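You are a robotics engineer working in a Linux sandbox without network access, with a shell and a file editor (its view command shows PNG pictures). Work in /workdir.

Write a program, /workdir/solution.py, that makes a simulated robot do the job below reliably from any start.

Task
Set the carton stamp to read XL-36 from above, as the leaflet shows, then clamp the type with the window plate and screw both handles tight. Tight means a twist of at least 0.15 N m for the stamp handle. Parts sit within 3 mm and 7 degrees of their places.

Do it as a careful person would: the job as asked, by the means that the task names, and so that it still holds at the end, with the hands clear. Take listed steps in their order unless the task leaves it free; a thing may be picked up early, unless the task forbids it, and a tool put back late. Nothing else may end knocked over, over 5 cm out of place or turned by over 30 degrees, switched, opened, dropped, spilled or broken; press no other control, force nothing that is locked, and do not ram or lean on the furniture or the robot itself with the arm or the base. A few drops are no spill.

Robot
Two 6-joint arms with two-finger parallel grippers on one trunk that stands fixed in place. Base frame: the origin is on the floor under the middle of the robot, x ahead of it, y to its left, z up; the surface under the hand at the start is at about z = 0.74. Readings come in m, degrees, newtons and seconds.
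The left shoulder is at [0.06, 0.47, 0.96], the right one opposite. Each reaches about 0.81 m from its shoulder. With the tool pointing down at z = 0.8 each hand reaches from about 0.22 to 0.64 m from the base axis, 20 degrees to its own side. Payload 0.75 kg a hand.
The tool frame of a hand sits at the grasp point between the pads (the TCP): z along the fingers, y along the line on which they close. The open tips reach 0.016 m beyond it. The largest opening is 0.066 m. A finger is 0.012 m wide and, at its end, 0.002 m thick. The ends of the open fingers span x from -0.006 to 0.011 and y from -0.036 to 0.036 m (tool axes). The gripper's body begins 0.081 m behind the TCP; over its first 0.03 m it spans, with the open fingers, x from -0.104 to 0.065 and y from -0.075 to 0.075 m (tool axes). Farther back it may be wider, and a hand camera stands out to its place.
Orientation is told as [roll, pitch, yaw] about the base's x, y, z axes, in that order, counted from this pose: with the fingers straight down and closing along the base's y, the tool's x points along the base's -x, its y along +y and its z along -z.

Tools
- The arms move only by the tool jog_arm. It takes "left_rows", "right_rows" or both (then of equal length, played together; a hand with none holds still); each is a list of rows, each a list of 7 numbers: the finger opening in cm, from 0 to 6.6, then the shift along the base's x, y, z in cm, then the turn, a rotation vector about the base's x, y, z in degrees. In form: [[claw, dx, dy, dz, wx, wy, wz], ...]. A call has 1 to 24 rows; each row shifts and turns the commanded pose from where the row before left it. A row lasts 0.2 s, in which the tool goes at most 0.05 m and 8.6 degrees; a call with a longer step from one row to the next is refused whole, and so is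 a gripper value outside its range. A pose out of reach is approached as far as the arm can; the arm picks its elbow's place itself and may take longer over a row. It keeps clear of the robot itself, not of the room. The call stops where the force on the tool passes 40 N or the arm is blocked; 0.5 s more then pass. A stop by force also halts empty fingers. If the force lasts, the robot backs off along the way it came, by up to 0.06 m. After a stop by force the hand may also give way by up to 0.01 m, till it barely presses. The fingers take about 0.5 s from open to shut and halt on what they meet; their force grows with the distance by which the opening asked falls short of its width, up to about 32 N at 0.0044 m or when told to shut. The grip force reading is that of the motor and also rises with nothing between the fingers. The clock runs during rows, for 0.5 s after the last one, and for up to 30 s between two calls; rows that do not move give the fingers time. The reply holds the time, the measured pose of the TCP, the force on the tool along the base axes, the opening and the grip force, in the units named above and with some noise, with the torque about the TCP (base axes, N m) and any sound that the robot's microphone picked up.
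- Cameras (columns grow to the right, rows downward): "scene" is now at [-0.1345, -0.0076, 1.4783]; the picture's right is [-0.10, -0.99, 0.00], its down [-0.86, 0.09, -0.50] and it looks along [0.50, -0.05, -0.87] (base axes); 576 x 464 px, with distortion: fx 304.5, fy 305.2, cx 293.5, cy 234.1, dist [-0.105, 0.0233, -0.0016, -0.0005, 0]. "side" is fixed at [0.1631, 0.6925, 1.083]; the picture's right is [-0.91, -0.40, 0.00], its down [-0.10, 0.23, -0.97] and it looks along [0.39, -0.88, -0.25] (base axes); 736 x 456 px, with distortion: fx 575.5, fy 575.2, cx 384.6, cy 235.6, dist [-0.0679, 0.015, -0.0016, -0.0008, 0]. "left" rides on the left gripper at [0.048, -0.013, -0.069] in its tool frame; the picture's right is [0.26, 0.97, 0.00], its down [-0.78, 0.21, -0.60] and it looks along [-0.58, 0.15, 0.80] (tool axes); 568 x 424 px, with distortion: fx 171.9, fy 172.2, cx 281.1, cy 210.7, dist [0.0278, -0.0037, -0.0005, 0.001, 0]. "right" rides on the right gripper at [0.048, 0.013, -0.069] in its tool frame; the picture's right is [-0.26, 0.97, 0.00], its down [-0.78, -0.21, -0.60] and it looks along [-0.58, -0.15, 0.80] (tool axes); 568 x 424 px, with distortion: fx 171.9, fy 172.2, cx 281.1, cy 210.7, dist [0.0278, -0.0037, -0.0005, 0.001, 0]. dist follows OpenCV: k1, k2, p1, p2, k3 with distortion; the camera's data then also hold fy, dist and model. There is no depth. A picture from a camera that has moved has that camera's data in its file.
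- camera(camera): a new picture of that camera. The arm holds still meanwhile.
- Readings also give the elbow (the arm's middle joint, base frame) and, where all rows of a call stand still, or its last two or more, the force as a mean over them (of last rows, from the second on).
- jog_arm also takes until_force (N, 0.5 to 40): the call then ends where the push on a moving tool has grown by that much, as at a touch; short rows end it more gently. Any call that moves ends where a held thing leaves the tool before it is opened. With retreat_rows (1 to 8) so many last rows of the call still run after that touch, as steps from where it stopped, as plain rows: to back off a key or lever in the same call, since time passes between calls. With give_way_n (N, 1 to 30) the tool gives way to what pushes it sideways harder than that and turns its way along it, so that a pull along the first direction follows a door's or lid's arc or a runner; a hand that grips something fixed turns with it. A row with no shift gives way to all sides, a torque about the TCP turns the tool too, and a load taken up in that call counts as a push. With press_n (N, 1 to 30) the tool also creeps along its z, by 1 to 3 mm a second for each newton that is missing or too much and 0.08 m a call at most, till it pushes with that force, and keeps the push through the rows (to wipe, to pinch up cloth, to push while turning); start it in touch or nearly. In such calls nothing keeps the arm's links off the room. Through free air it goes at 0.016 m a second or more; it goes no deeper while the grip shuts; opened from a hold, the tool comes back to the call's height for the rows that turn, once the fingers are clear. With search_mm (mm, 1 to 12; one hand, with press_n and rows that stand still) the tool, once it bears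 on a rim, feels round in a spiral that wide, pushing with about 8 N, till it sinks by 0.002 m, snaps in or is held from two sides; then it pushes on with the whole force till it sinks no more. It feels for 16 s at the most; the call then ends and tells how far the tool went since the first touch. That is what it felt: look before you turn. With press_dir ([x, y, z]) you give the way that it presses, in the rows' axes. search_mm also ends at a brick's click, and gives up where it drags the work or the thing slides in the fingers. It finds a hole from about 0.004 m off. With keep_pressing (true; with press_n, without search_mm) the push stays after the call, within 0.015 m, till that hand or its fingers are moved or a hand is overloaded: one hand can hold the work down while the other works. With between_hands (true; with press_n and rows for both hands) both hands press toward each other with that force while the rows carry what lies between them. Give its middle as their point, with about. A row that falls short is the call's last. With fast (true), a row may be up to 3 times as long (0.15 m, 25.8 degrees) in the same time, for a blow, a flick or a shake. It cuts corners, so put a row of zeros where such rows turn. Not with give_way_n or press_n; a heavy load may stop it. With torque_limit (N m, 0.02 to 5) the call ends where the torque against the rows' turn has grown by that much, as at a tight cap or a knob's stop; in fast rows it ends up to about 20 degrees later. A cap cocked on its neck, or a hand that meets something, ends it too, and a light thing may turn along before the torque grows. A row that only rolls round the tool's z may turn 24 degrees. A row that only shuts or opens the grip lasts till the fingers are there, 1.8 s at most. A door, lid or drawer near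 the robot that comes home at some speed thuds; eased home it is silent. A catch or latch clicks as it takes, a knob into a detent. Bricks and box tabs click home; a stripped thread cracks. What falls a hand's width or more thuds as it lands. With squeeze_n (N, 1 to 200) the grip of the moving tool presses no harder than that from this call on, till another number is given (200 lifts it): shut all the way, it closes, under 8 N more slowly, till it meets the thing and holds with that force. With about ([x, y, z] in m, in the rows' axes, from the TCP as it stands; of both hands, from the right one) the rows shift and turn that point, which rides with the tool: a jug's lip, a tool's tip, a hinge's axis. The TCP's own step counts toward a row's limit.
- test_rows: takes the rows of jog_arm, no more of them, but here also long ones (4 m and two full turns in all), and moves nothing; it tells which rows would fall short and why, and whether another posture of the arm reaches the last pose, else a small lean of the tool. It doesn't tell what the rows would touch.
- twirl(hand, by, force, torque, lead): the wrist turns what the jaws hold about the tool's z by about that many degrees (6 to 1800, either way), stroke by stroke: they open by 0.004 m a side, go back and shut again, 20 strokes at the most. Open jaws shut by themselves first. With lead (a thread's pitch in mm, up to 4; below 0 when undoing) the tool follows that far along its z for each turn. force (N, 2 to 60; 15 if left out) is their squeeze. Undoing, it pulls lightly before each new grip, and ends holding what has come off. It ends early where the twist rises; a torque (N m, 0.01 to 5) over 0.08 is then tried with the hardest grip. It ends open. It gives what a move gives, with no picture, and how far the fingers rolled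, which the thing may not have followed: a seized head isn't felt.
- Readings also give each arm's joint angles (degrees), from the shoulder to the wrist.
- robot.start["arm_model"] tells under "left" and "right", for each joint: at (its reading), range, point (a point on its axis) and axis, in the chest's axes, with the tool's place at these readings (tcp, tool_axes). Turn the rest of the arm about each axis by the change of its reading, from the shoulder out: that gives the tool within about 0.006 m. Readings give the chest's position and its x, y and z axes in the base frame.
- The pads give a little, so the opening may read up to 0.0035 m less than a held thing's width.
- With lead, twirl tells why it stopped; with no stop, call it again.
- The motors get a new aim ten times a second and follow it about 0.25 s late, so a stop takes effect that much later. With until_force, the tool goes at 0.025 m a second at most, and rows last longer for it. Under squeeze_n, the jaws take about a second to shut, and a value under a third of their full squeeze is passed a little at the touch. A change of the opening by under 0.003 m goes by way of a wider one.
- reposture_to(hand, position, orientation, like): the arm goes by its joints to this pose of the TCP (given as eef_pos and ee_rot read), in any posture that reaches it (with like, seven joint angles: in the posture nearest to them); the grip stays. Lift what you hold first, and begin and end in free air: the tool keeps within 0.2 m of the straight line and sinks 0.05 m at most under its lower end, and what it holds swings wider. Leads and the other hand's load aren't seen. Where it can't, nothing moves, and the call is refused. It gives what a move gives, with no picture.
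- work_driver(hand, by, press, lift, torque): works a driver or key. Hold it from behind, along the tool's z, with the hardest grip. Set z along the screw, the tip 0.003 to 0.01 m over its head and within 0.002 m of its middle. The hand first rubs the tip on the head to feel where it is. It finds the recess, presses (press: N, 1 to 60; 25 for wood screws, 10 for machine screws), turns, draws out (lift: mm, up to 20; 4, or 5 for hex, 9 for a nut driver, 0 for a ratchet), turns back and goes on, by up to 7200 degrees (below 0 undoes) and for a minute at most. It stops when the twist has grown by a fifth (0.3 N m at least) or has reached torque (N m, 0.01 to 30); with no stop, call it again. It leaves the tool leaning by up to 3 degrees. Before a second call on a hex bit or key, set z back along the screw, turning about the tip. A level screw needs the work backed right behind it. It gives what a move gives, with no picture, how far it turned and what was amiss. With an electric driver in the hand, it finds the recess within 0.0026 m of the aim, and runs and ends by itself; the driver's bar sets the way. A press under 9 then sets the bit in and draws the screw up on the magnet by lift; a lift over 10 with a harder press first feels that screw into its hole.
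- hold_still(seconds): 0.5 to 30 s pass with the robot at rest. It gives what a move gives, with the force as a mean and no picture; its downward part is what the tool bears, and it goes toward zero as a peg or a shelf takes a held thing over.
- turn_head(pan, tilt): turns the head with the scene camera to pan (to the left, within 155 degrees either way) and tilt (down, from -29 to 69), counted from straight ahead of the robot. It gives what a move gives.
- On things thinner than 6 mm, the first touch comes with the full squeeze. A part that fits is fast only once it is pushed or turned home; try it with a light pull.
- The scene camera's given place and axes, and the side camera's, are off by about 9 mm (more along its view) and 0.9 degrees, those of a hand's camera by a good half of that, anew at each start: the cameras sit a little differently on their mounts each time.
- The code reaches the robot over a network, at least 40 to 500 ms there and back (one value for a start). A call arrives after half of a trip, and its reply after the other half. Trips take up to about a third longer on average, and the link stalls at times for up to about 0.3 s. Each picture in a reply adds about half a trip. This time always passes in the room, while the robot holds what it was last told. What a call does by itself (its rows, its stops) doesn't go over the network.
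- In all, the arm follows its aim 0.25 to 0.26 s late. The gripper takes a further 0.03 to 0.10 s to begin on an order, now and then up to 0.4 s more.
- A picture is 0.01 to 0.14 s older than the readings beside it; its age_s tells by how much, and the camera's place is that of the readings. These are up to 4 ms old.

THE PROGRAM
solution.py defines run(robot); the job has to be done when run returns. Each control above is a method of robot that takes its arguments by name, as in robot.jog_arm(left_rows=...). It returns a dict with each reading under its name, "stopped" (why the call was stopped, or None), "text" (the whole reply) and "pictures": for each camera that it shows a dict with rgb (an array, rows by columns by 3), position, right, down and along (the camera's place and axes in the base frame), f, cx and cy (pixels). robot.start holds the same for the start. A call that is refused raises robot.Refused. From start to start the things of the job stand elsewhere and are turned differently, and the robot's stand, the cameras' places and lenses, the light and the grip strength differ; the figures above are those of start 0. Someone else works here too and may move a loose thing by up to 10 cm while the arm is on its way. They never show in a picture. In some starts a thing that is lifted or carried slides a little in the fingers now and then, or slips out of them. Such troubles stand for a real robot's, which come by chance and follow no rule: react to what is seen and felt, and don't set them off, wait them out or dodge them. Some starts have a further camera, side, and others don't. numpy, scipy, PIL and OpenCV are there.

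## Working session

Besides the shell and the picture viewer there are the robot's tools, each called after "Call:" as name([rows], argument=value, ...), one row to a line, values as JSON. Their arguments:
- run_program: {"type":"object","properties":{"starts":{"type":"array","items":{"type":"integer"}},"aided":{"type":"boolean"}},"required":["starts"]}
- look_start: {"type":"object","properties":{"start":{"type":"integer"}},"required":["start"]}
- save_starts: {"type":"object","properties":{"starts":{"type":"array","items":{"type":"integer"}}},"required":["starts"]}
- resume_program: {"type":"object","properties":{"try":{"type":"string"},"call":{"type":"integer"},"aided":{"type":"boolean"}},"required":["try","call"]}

Start 0 reads:
time: 0.0
left_eef_pos: [0.3913, 0.1435, 0.9654]
left_ee_rot: [0.6, 0.7, -0.2]
left_ft_force: [0.6, -0.7, 0.3]
left_torque: [-0.01, 0.04, -0.01]
left_width: 0.066
left_finger_force: 0.1
left_joint angles: [44.6, 23.1, 0.0, 76.0, 0.1, 81.9, 44.3]
left_elbow: [0.183, 0.349, 1.2129]
right_eef_pos: [0.3271, -0.1325, 1.0534]
right_ee_rot: [-0.6, 0.6, 0.3]
right_ft_force: [-0.7, 0.4, -0.2]
right_torque: [0.02, -0.02, -0.02]
right_width: 0.066
right_finger_force: 0.1
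right_joint angles: [51.6, 14.8, 0.0, 71.7, 0.1, 94.4, 51.2]
right_elbow: [0.143, -0.3649, 1.235]
chest position: [-0.0001, -0.0, 0.9599]
chest axes: [[1.0, -0.0002, 0.0], [0.0002, 1.0, 0.0], [0.0, 0.0, 1.0]]
head pan, tilt: [-6.0, 60.1]
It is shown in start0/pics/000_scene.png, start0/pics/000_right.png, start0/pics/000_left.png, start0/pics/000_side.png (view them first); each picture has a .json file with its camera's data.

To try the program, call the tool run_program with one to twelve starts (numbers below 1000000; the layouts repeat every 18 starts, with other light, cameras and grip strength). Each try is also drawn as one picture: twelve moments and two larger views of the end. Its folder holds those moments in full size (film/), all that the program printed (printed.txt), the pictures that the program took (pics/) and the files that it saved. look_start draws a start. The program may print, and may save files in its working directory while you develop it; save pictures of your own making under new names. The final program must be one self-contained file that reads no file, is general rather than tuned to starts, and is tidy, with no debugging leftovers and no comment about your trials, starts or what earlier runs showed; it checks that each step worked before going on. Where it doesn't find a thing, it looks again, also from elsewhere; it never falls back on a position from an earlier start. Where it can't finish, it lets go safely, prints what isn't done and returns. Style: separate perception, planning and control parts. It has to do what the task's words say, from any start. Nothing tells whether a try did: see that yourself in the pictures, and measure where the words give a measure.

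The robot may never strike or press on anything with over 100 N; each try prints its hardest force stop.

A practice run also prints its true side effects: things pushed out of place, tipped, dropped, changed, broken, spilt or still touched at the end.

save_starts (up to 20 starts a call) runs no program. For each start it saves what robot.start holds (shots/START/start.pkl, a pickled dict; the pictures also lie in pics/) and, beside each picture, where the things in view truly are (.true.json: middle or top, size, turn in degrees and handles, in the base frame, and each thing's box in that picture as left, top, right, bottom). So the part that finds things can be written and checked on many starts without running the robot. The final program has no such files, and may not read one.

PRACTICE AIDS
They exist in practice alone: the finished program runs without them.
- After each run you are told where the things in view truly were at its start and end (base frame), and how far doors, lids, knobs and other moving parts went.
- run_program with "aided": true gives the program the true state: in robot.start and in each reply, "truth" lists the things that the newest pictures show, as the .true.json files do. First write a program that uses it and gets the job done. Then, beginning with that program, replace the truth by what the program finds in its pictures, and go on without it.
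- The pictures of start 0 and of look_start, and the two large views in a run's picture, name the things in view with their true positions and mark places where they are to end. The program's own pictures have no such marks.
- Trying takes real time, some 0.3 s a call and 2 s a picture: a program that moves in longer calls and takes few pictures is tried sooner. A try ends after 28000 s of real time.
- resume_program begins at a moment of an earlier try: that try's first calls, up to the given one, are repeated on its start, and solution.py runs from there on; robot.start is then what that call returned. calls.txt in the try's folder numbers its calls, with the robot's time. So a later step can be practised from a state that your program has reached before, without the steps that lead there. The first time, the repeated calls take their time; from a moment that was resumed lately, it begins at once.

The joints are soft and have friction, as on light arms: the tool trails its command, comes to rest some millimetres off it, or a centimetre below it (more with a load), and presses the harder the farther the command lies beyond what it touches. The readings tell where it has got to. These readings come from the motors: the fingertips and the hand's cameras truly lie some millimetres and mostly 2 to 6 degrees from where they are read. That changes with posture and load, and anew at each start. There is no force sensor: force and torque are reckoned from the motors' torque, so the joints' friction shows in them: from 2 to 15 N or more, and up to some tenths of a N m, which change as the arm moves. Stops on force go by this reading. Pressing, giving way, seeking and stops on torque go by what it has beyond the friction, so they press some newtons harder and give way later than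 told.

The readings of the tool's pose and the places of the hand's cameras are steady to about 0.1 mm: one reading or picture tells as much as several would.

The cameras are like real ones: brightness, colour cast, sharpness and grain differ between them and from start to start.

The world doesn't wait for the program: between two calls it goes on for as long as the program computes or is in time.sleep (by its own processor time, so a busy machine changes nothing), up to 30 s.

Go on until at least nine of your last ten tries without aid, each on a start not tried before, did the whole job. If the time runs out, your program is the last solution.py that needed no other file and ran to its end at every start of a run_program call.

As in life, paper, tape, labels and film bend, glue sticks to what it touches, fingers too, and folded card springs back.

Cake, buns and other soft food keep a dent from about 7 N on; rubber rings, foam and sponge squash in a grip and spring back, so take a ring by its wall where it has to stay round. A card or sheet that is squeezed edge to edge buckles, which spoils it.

```bash
cd /workdir; ls -laR . | head -60; cat start0/pics/*.json; nproc; free -g; python3 -c "import cv2, scipy, numpy; print(cv2.__version__, scipy.__version__, numpy.__version__)"; pip list 2>/dev/null
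```

```text
.:
total 16
drwxr-xr-x  4 agent agent 4096 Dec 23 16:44 .
drwxr-xr-x 22 root  root  4096 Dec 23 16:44 ..
drwxr-xr-x  2 agent agent 4096 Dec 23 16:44 pics
drwxr-xr-x  3 agent agent 4096 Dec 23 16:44 start0

./pics:
total 8
drwxr-xr-x 2 agent agent 4096 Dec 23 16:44 .
drwxr-xr-x 4 agent agent 4096 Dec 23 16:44 ..

./start0:
total 12
drwxr-xr-x 3 agent agent 4096 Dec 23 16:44 .
drwxr-xr-x 4 agent agent 4096 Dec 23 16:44 ..
drwxr-xr-x 2 agent agent 4096 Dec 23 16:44 pics

./start0/pics:
total 1556
drwxr-xr-x 2 agent agent   4096 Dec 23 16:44 .
drwxr-xr-x 3 agent agent   4096 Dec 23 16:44 ..
-rw-r--r-- 1 agent agent    273 Jan  1  1970 000_left.json
-rw-r--r-- 1 agent agent 335143 Jan  1  1970 000_left.png
-rw-r--r-- 1 agent agent    278 Jan  1  1970 000_right.json
-rw-r--r-- 1 agent agent 311486 Jan  1  1970 000_right.png
-rw-r--r-- 1 agent agent    279 Jan  1  1970 000_scene.json
-rw-r--r-- 1 agent agent 391193 Jan  1  1970 000_scene.png
-rw-r--r-- 1 agent agent    274 Jan  1  1970 000_side.json
-rw-r--r-- 1 agent agent 521314 Jan  1  1970 000_side.png
{"position": [0.3438, 0.1302, 1.0354], "right": [-0.2534, 0.9673, 0.014], "down": [0.7843, 0.1969, 0.5882], "along": [0.5663, 0.16, -0.8086], "f": 171.9, "cx": 281.1, "cy": 210.7, "fy": 172.2, "dist": [0.0278, -0.0037, -0.0005, 0.001, 0], "model": "radial", "age_s": 0.019}{"position": [0.2801, -0.1195, 1.1227], "right": [0.2505, 0.9681, -0.0133], "down": [0.784, -0.1947, 0.5895], "along": [0.5681, -0.1581, -0.8077], "f": 171.9, "cx": 281.1, "cy": 210.7, "fy": 172.2, "dist": [0.0278, -0.0037, -0.0005, 0.001, 0], "model": "radial", "age_s": 0.046}{"position": [-0.1345, -0.0076, 1.4783], "right": [-0.1043, -0.9945, 0.0], "down": [-0.8624, 0.0905, -0.4981], "along": [0.4954, -0.052, -0.8671], "f": 304.5, "cx": 293.5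, "cy": 234.1, "fy": 305.2, "dist": [-0.105, 0.0233, -0.0016, -0.0005, 0], "model": "radial", "age_s": 0.041}{"position": [0.1631, 0.6925, 1.083], "right": [-0.9145, -0.4045, 0.0], "down": [-0.103, 0.233, -0.967], "along": [0.3911, -0.8844, -0.2547], "f": 575.5, "cx": 384.6, "cy": 235.6, "fy": 575.2, "dist": [-0.0679, 0.015, -0.0016, -0.0008, 0], "model": "radial", "age_s": 0.047}2
               total        used        free      shared  buff/cache   available
Mem:               3           0           3           0           0           3
Swap:              0           0           0
4.12.0 1.16.1 2.3.5
```

View /workdir/start0/pics/000_scene.png

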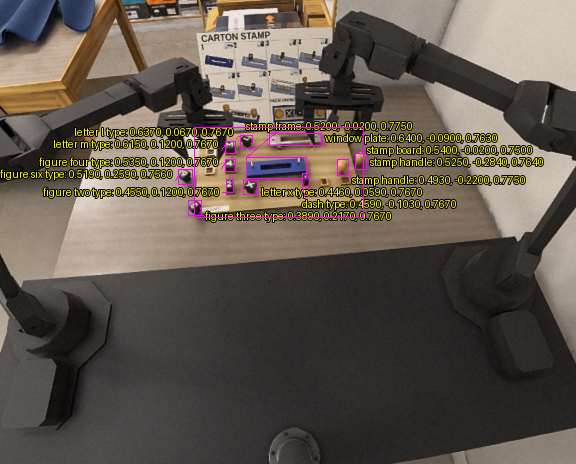

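View /workdir/start0/pics/000_right.png

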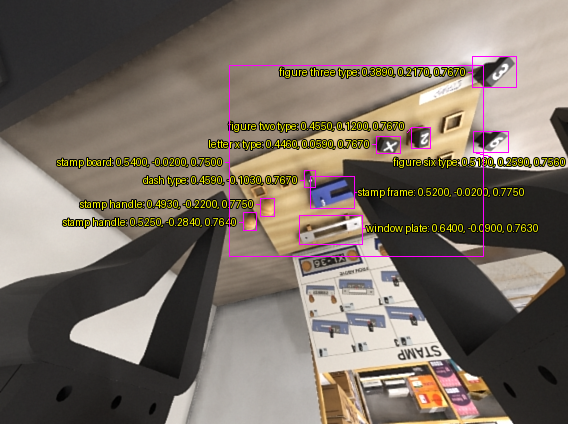

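View /workdir/start0/pics/000_left.png

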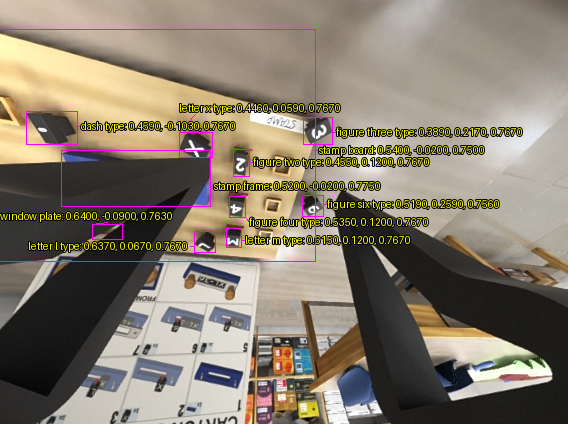

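View /workdir/start0/pics/000_side.png

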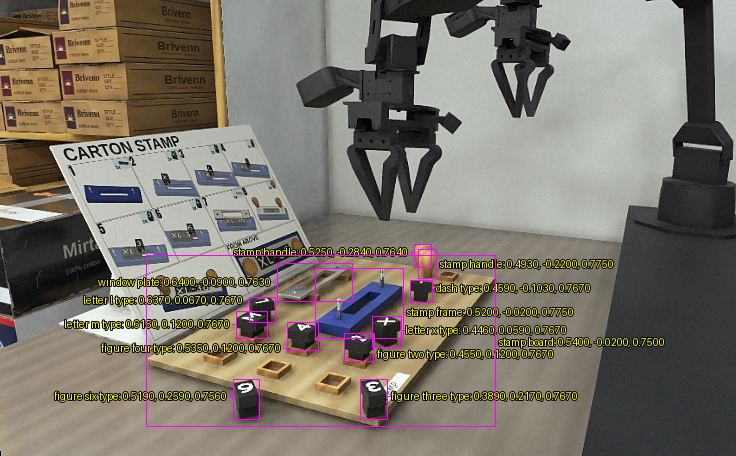

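Call:
save_starts(starts=[0,1,2,3,4,5,6,7,8,9,10,11,12,13,14,15,16,17])

```text
shots/0: start.pkl, pics/000_scene.true.json, pics/000_right.true.json, pics/000_left.true.json, pics/000_side.true.json
shots/1: start.pkl, pics/000_scene.true.json, pics/000_right.true.json, pics/000_left.true.json, pics/000_side.true.json
shots/2: start.pkl, pics/000_scene.true.json, pics/000_right.true.json, pics/000_left.true.json, pics/000_side.true.json
shots/3: start.pkl, pics/000_scene.true.json, pics/000_right.true.json, pics/000_left.true.json, pics/000_side.true.json
shots/4: start.pkl, pics/000_scene.true.json, pics/000_right.true.json, pics/000_left.true.json, pics/000_side.true.json
shots/5: start.pkl, pics/000_scene.true.json, pics/000_right.true.json, pics/000_left.true.json, pics/000_side.true.json
shots/6: start.pkl, pics/000_scene.true.json, pics/000_right.true.json, pics/000_left.true.json, pics/000_side.true.json
shots/7: start.pkl, pics/000_scene.true.json, pics/000_right.true.json, pics/000_left.true.json, pics/000_side.true.json
shots/8: start.pkl, pics/000_scene.true.json, pics/000_right.true.json, pics/000_left.true.json, pics/000_side.true.json
shots/9: start.pkl, pics/000_scene.true.json, pics/000_right.true.json, pics/000_left.true.json, pics/000_side.true.json
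shots/10: start.pkl, pics/000_scene.true.json, pics/000_right.true.json, pics/000_left.true.json, pics/000_side.true.json
shots/11: start.pkl, pics/000_scene.true.json, pics/000_right.true.json, pics/000_left.true.json, pics/000_side.true.json
shots/12: start.pkl, pics/000_scene.true.json, pics/000_right.true.json, pics/000_left.true.json, pics/000_side.true.json
shots/13: start.pkl, pics/000_scene.true.json, pics/000_right.true.json, pics/000_left.true.json, pics/000_side.true.json
shots/14: start.pkl, pics/000_scene.true.json, pics/000_right.true.json, pics/000_left.true.json, pics/000_side.true.json
shots/15: start.pkl, pics/000_scene.true.json, pics/000_right.true.json, pics/000_left.true.json, pics/000_side.true.json
shots/16: start.pkl, pics/000_scene.true.json, pics/000_right.true.json, pics/000_left.true.json, pics/000_side.true.json
shots/17: start.pkl, pics/000_scene.true.json, pics/000_right.true.json, pics/000_left.true.json, pics/000_side.true.json
```

Call:
look_start(start=1)

```text
time: 0.0
left_eef_pos: [0.2787, 0.0762, 1.0846]
left_ee_rot: [0.7, 0.4, -0.2]
left_ft_force: [-0.5, 0.2, 1.0]
left_torque: [-0.01, 0.03, 0.04]
left_width: 0.066
left_finger_force: 0.0
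left_joint angles: [60.9, 20.3, 0.0, 57.4, 0.0, 103.1, 60.7]
left_elbow: [0.138, 0.3299, 1.221]
right_eef_pos: [0.369, -0.1946, 1.014]
right_ee_rot: [-0.5, 0.6, 0.2]
right_ft_force: [0.8, 0.3, 0.2]
right_torque: [-0.07, 0.05, 0.04]
right_width: 0.066
right_finger_force: 0.1
right_joint angles: [41.7, 11.5, 0.0, 83.9, 0.1, 85.5, 41.5]
right_elbow: [0.1479, -0.3909, 1.2419]
chest position: [-0.0001, -0.0, 0.9602]
chest axes: [[1.0, -0.0002, 0.0], [0.0002, 1.0, 0.0], [0.0, 0.0, 1.0]]
head pan, tilt: [-2.1, 47.4]
pictures: runs/002_start1/pics/000_scene.png, runs/002_start1/pics/000_right.png, runs/002_start1/pics/000_left.png, runs/002_start1/pics/000_side.png
```

```bash
cd /workdir; ls shots/0 shots/0/pics; cat shots/0/pics/000_scene.true.json; echo; python3 -c "
import pickle
s=pickle.load(open('shots/0/start.pkl','rb'))
for k,v in s.items():
    if k!='pictures': print(k, repr(v)[:3000])
for k,v in s['pictures'].items(): print(k, {a:(b if a!='rgb' else b.shape) for a,b in v.items()})
"
```

```text
shots/0:
pics
start.pkl

shots/0/pics:
000_left.json
000_left.png
000_left.true.json
000_right.json
000_right.png
000_right.true.json
000_scene.json
000_scene.png
000_scene.true.json
000_side.json
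000_side.png
000_side.true.json
{"time_s": 0.0, "things": [{"name": "letter x type", "centre": [0.446, 0.059, 0.767], "size": [0.022, 0.032, 0.032], "yaw": 155.0, "tilt": 0, "foot_top_z": [0.751, 0.783], "box": [243, 180, 257, 194]}, {"name": "letter l type", "centre": [0.637, 0.067, 0.767], "size": [0.018, 0.032, 0.032], "yaw": -38.0, "tilt": 0, "foot_top_z": [0.751, 0.783], "box": [240, 135, 252, 148]}, {"name": "dash type", "centre": [0.459, -0.103, 0.767], "size": [0.013, 0.032, 0.032], "yaw": 97.0, "tilt": 0, "foot_top_z": [0.751, 0.783], "box": [302, 173, 309, 186]}, {"name": "figure three type", "centre": [0.389, 0.217, 0.767], "size": [0.019, 0.032, 0.032], "yaw": 41.0, "tilt": 0, "foot_top_z": [0.751, 0.783], "box": [188, 200, 201, 215]}, {"name": "figure six type", "centre": [0.519, 0.259, 0.756], "size": [0.02, 0.032, 0.032], "yaw": 48.0, "tilt": 0, "foot_top_z": [0.74, 0.772], "box": [178, 169, 192, 184]}, {"name": "window plate", "centre": [0.64, -0.09, 0.763], "size": [0.17, 0.042, 0.005], "yaw": -90.0, "tilt": 0, "foot_top_z": [0.761, 0.766], "box": [269, 133, 321, 145]}, {"name": "stamp handle", "centre": [0.525, -0.284, 0.764], "size": [0.032, 0.032, 0.049], "yaw": -86.0, "tilt": 0, "foot_top_z": [0.74, 0.789], "box": [355, 153, 366, 169]}, {"name": "stamp handle", "centre": [0.493, -0.22, 0.775], "size": [0.032, 0.032, 0.049], "yaw": 104.0, "tilt": 0, "foot_top_z": [0.751, 0.8], "box": [337, 159, 348, 175]}, {"name": "figure two type", "centre": [0.455, 0.12, 0.767], "size": [0.017, 0.032, 0.032], "yaw": -90.0, "tilt": 0, "foot_top_z": [0.751, 0.783], "box": [226, 179, 233, 192]}, {"name": "figure four type", "centre": [0.535, 0.12, 0.767], "size": [0.024, 0.032, 0.032], "yaw": -90.0, "tilt": 0, "foot_top_z": [0.751, 0.783], "box": [225, 159, 235, 171]},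 {"name": "stamp frame", "centre": [0.52, -0.02, 0.775], "size": [0.18, 0.054, 0.049], "yaw": -90.0, "tilt": 0, "foot_top_z": [0.751, 0.8], "box": [246, 157, 306, 178]}, {"name": "letter m type", "centre": [0.615, 0.12, 0.767], "size": [0.025, 0.032, 0.032], "yaw": -90.0, "tilt": 0, "foot_top_z": [0.751, 0.783], "box": [225, 141, 235, 153]}, {"name": "stamp board", "centre": [0.54, -0.02, 0.75], "size": [0.49, 0.32, 0.021], "yaw": -90.0, "tilt": 0, "foot_top_z": [0.74, 0.761], "box": [194, 127, 363, 217]}]}
stopped None
text 'time: 0.0\nleft_eef_pos: [0.3913, 0.1435, 0.9654]\nleft_ee_rot: [0.6, 0.7, -0.2]\nleft_ft_force: [0.6, -0.7, 0.3]\nleft_torque: [-0.01, 0.04, -0.01]\nleft_width: 0.066\nleft_finger_force: 0.1\nleft_joint angles: [44.6, 23.1, 0.0, 76.0, 0.1, 81.9, 44.3]\nleft_elbow: [0.183, 0.349, 1.2129]\nright_eef_pos: [0.3271, -0.1325, 1.0534]\nright_ee_rot: [-0.6, 0.6, 0.3]\nright_ft_force: [-0.7, 0.4, -0.2]\nright_torque: [0.02, -0.02, -0.02]\nright_width: 0.066\nright_finger_force: 0.1\nright_joint angles: [51.6, 14.8, 0.0, 71.7, 0.1, 94.4, 51.2]\nright_elbow: [0.143, -0.3649, 1.235]\nchest position: [-0.0001, -0.0, 0.9599]\nchest axes: [[1.0, -0.0002, 0.0], [0.0002, 1.0, 0.0], [0.0, 0.0, 1.0]]\nhead pan, tilt: [-6.0, 60.1]'
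time 0.0
left_eef_pos [0.3913, 0.1435, 0.9654]
left_ee_rot [0.6, 0.7, -0.2]
left_ft_force [0.6, -0.7, 0.3]
left_torque [-0.01, 0.04, -0.01]
left_width 0.066
left_finger_force 0.1
left_joint angles [44.6, 23.1, 0.0, 76.0, 0.1, 81.9, 44.3]
left_elbow [0.183, 0.349, 1.2129]
right_eef_pos [0.3271, -0.1325, 1.0534]
right_ee_rot [-0.6, 0.6, 0.3]
right_ft_force [-0.7, 0.4, -0.2]
right_torque [0.02, -0.02, -0.02]
right_width 0.066
right_finger_force 0.1
right_joint angles [51.6, 14.8, 0.0, 71.7, 0.1, 94.4, 51.2]
right_elbow [0.143, -0.3649, 1.235]
chest position [-0.0001, -0.0, 0.9599]
chest axes [[1.0, -0.0002, 0.0], [0.0002, 1.0, 0.0], [0.0, 0.0, 1.0]]
head pan, tilt [-6.0, 60.1]
arm_model {'left': {'at': [44.56, 23.07, 0.01, 76.03, 0.06, 81.88, 44.34], 'range': [[-175.0, 175.0], [-104.0, 70.0], [0.0, 0.0], [2.0, 178.0], [-175.0, 175.0], [-105.0, 126.0], [-175.0, 175.0]], 'point': [[0.06, 0.47, -0.048], [0.06, 0.47, 0.0], [0.06, 0.47, 0.0], [0.1828, 0.3491, 0.2527], [0.3235, 0.2105, 0.221], [0.3938, 0.1412, 0.2052], [0.3925, 0.1424, 0.1005]], 'axis': [[0.0, 0.0, -1.0], [0.7017, 0.7125, 0.0], [0.0, 0.0, 0.0], [0.7017, 0.7125, 0.0], [-0.7035, 0.6929, 0.1582], [0.7016, 0.7126, -0.0011], [0.013, -0.0113, 0.9999]], 'slides': [False, False, False, False, False, False, False], 'tcp': [0.3913, 0.1435, 0.0055], 'tool_axes': [[-0.9999, 0.0029, 0.0122], [0.003, 0.9999, 0.0112], [-0.0122, 0.0113, -0.9999]]}, 'right': {'at': [51.61, 14.79, 0.0, 71.74, 0.12, 94.35, 51.25], 'range': [[-175.0, 175.0], [-104.0, 70.0], [0.0, 0.0], [2.0, 178.0], [-175.0, 175.0], [-105.0, 126.0], [-175.0, 175.0]], 'point': [[0.06, -0.47, -0.048], [0.06, -0.47, 0.0], [0.06, -0.47, 0.0], [0.1433, -0.3649, 0.2749], [0.2673, -0.2084, 0.287], [0.3293, -0.1302, 0.293], [0.3281, -0.1313, 0.1883]], 'axis': [[0.0, 0.0, 1.0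], [-0.7838, 0.6211, 0.0], [0.0, 0.0, 0.0], [-0.7838, 0.6211, 0.0], [0.6199, 0.7823, 0.0606], [-0.7838, 0.621, 0.0021], [-0.0112, -0.0107, -0.9999]], 'slides': [False, False, False, False, False, False, False], 'tcp': [0.3271, -0.1323, 0.0933], 'tool_axes': [[-0.9999, -0.0056, 0.0104], [-0.0057, 0.9999, -0.0106], [-0.0104, -0.0107, -0.9999]]}}
scene {'position': array([-0.1345, -0.0076,  1.4783]), 'right': array([-0.1043, -0.9945,  0.    ]), 'down': array([-0.8624,  0.0905, -0.4981]), 'along': array([ 0.4954, -0.052 , -0.8671]), 'f': 304.5, 'cx': 293.5, 'cy': 234.1, 'fy': 305.2, 'dist': array([-0.105 ,  0.0233, -0.0016, -0.0005,  0.    ]), 'model': 'radial', 'age_s': 0.041, 'rgb': (464, 576, 3)}
right {'position': array([ 0.2801, -0.1195,  1.1227]), 'right': array([ 0.2505,  0.9681, -0.0133]), 'down': array([ 0.784 , -0.1947,  0.5895]), 'along': array([ 0.5681, -0.1581, -0.8077]), 'f': 171.9, 'cx': 281.1, 'cy': 210.7, 'fy': 172.2, 'dist': array([ 0.0278, -0.0037, -0.0005,  0.001 ,  0.    ]), 'model': 'radial', 'age_s': 0.046, 'rgb': (424, 568, 3)}
left {'position': array([0.3438, 0.1302, 1.0354]), 'right': array([-0.2534,  0.9673,  0.014 ]), 'down': array([0.7843, 0.1969, 0.5882]), 'along': array([ 0.5663,  0.16  , -0.8086]), 'f': 171.9, 'cx': 281.1, 'cy': 210.7, 'fy': 172.2, 'dist': array([ 0.0278, -0.0037, -0.0005,  0.001 ,  0.    ]), 'model': 'radial', 'age_s': 0.019, 'rgb': (424, 568, 3)}
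side {'position': array([0.1631, 0.6925, 1.083 ]), 'right': array([-0.9145, -0.4045,  0.    ]), 'down': array([-0.103,  0.233, -0.967]), 'along': array([ 0.3911, -0.8844, -0.2547]), 'f': 575.5, 'cx': 384.6, 'cy': 235.6, 'fy': 575.2, 'dist': array([-0.0679,  0.015 , -0.0016, -0.0008,  0.    ]), 'model': 'radial', 'age_s': 0.047, 'rgb': (456, 736, 3)}
```

```bash
cd /workdir; mkdir -p tmp; python3 -c "
import cv2
im=cv2.imread('shots/0/pics/000_side.png')
cv2.imwrite('tmp/a.png',cv2.resize(im[110:450,40:520],None,fx=3,fy=3,interpolation=cv2.INTER_CUBIC))
im=cv2.imread('shots/0/pics/000_scene.png')
cv2.imwrite('tmp/b.png',cv2.resize(im[20:230,160:400],None,fx=5,fy=5,interpolation=cv2.INTER_CUBIC))
"
```

```text
(no output)
```

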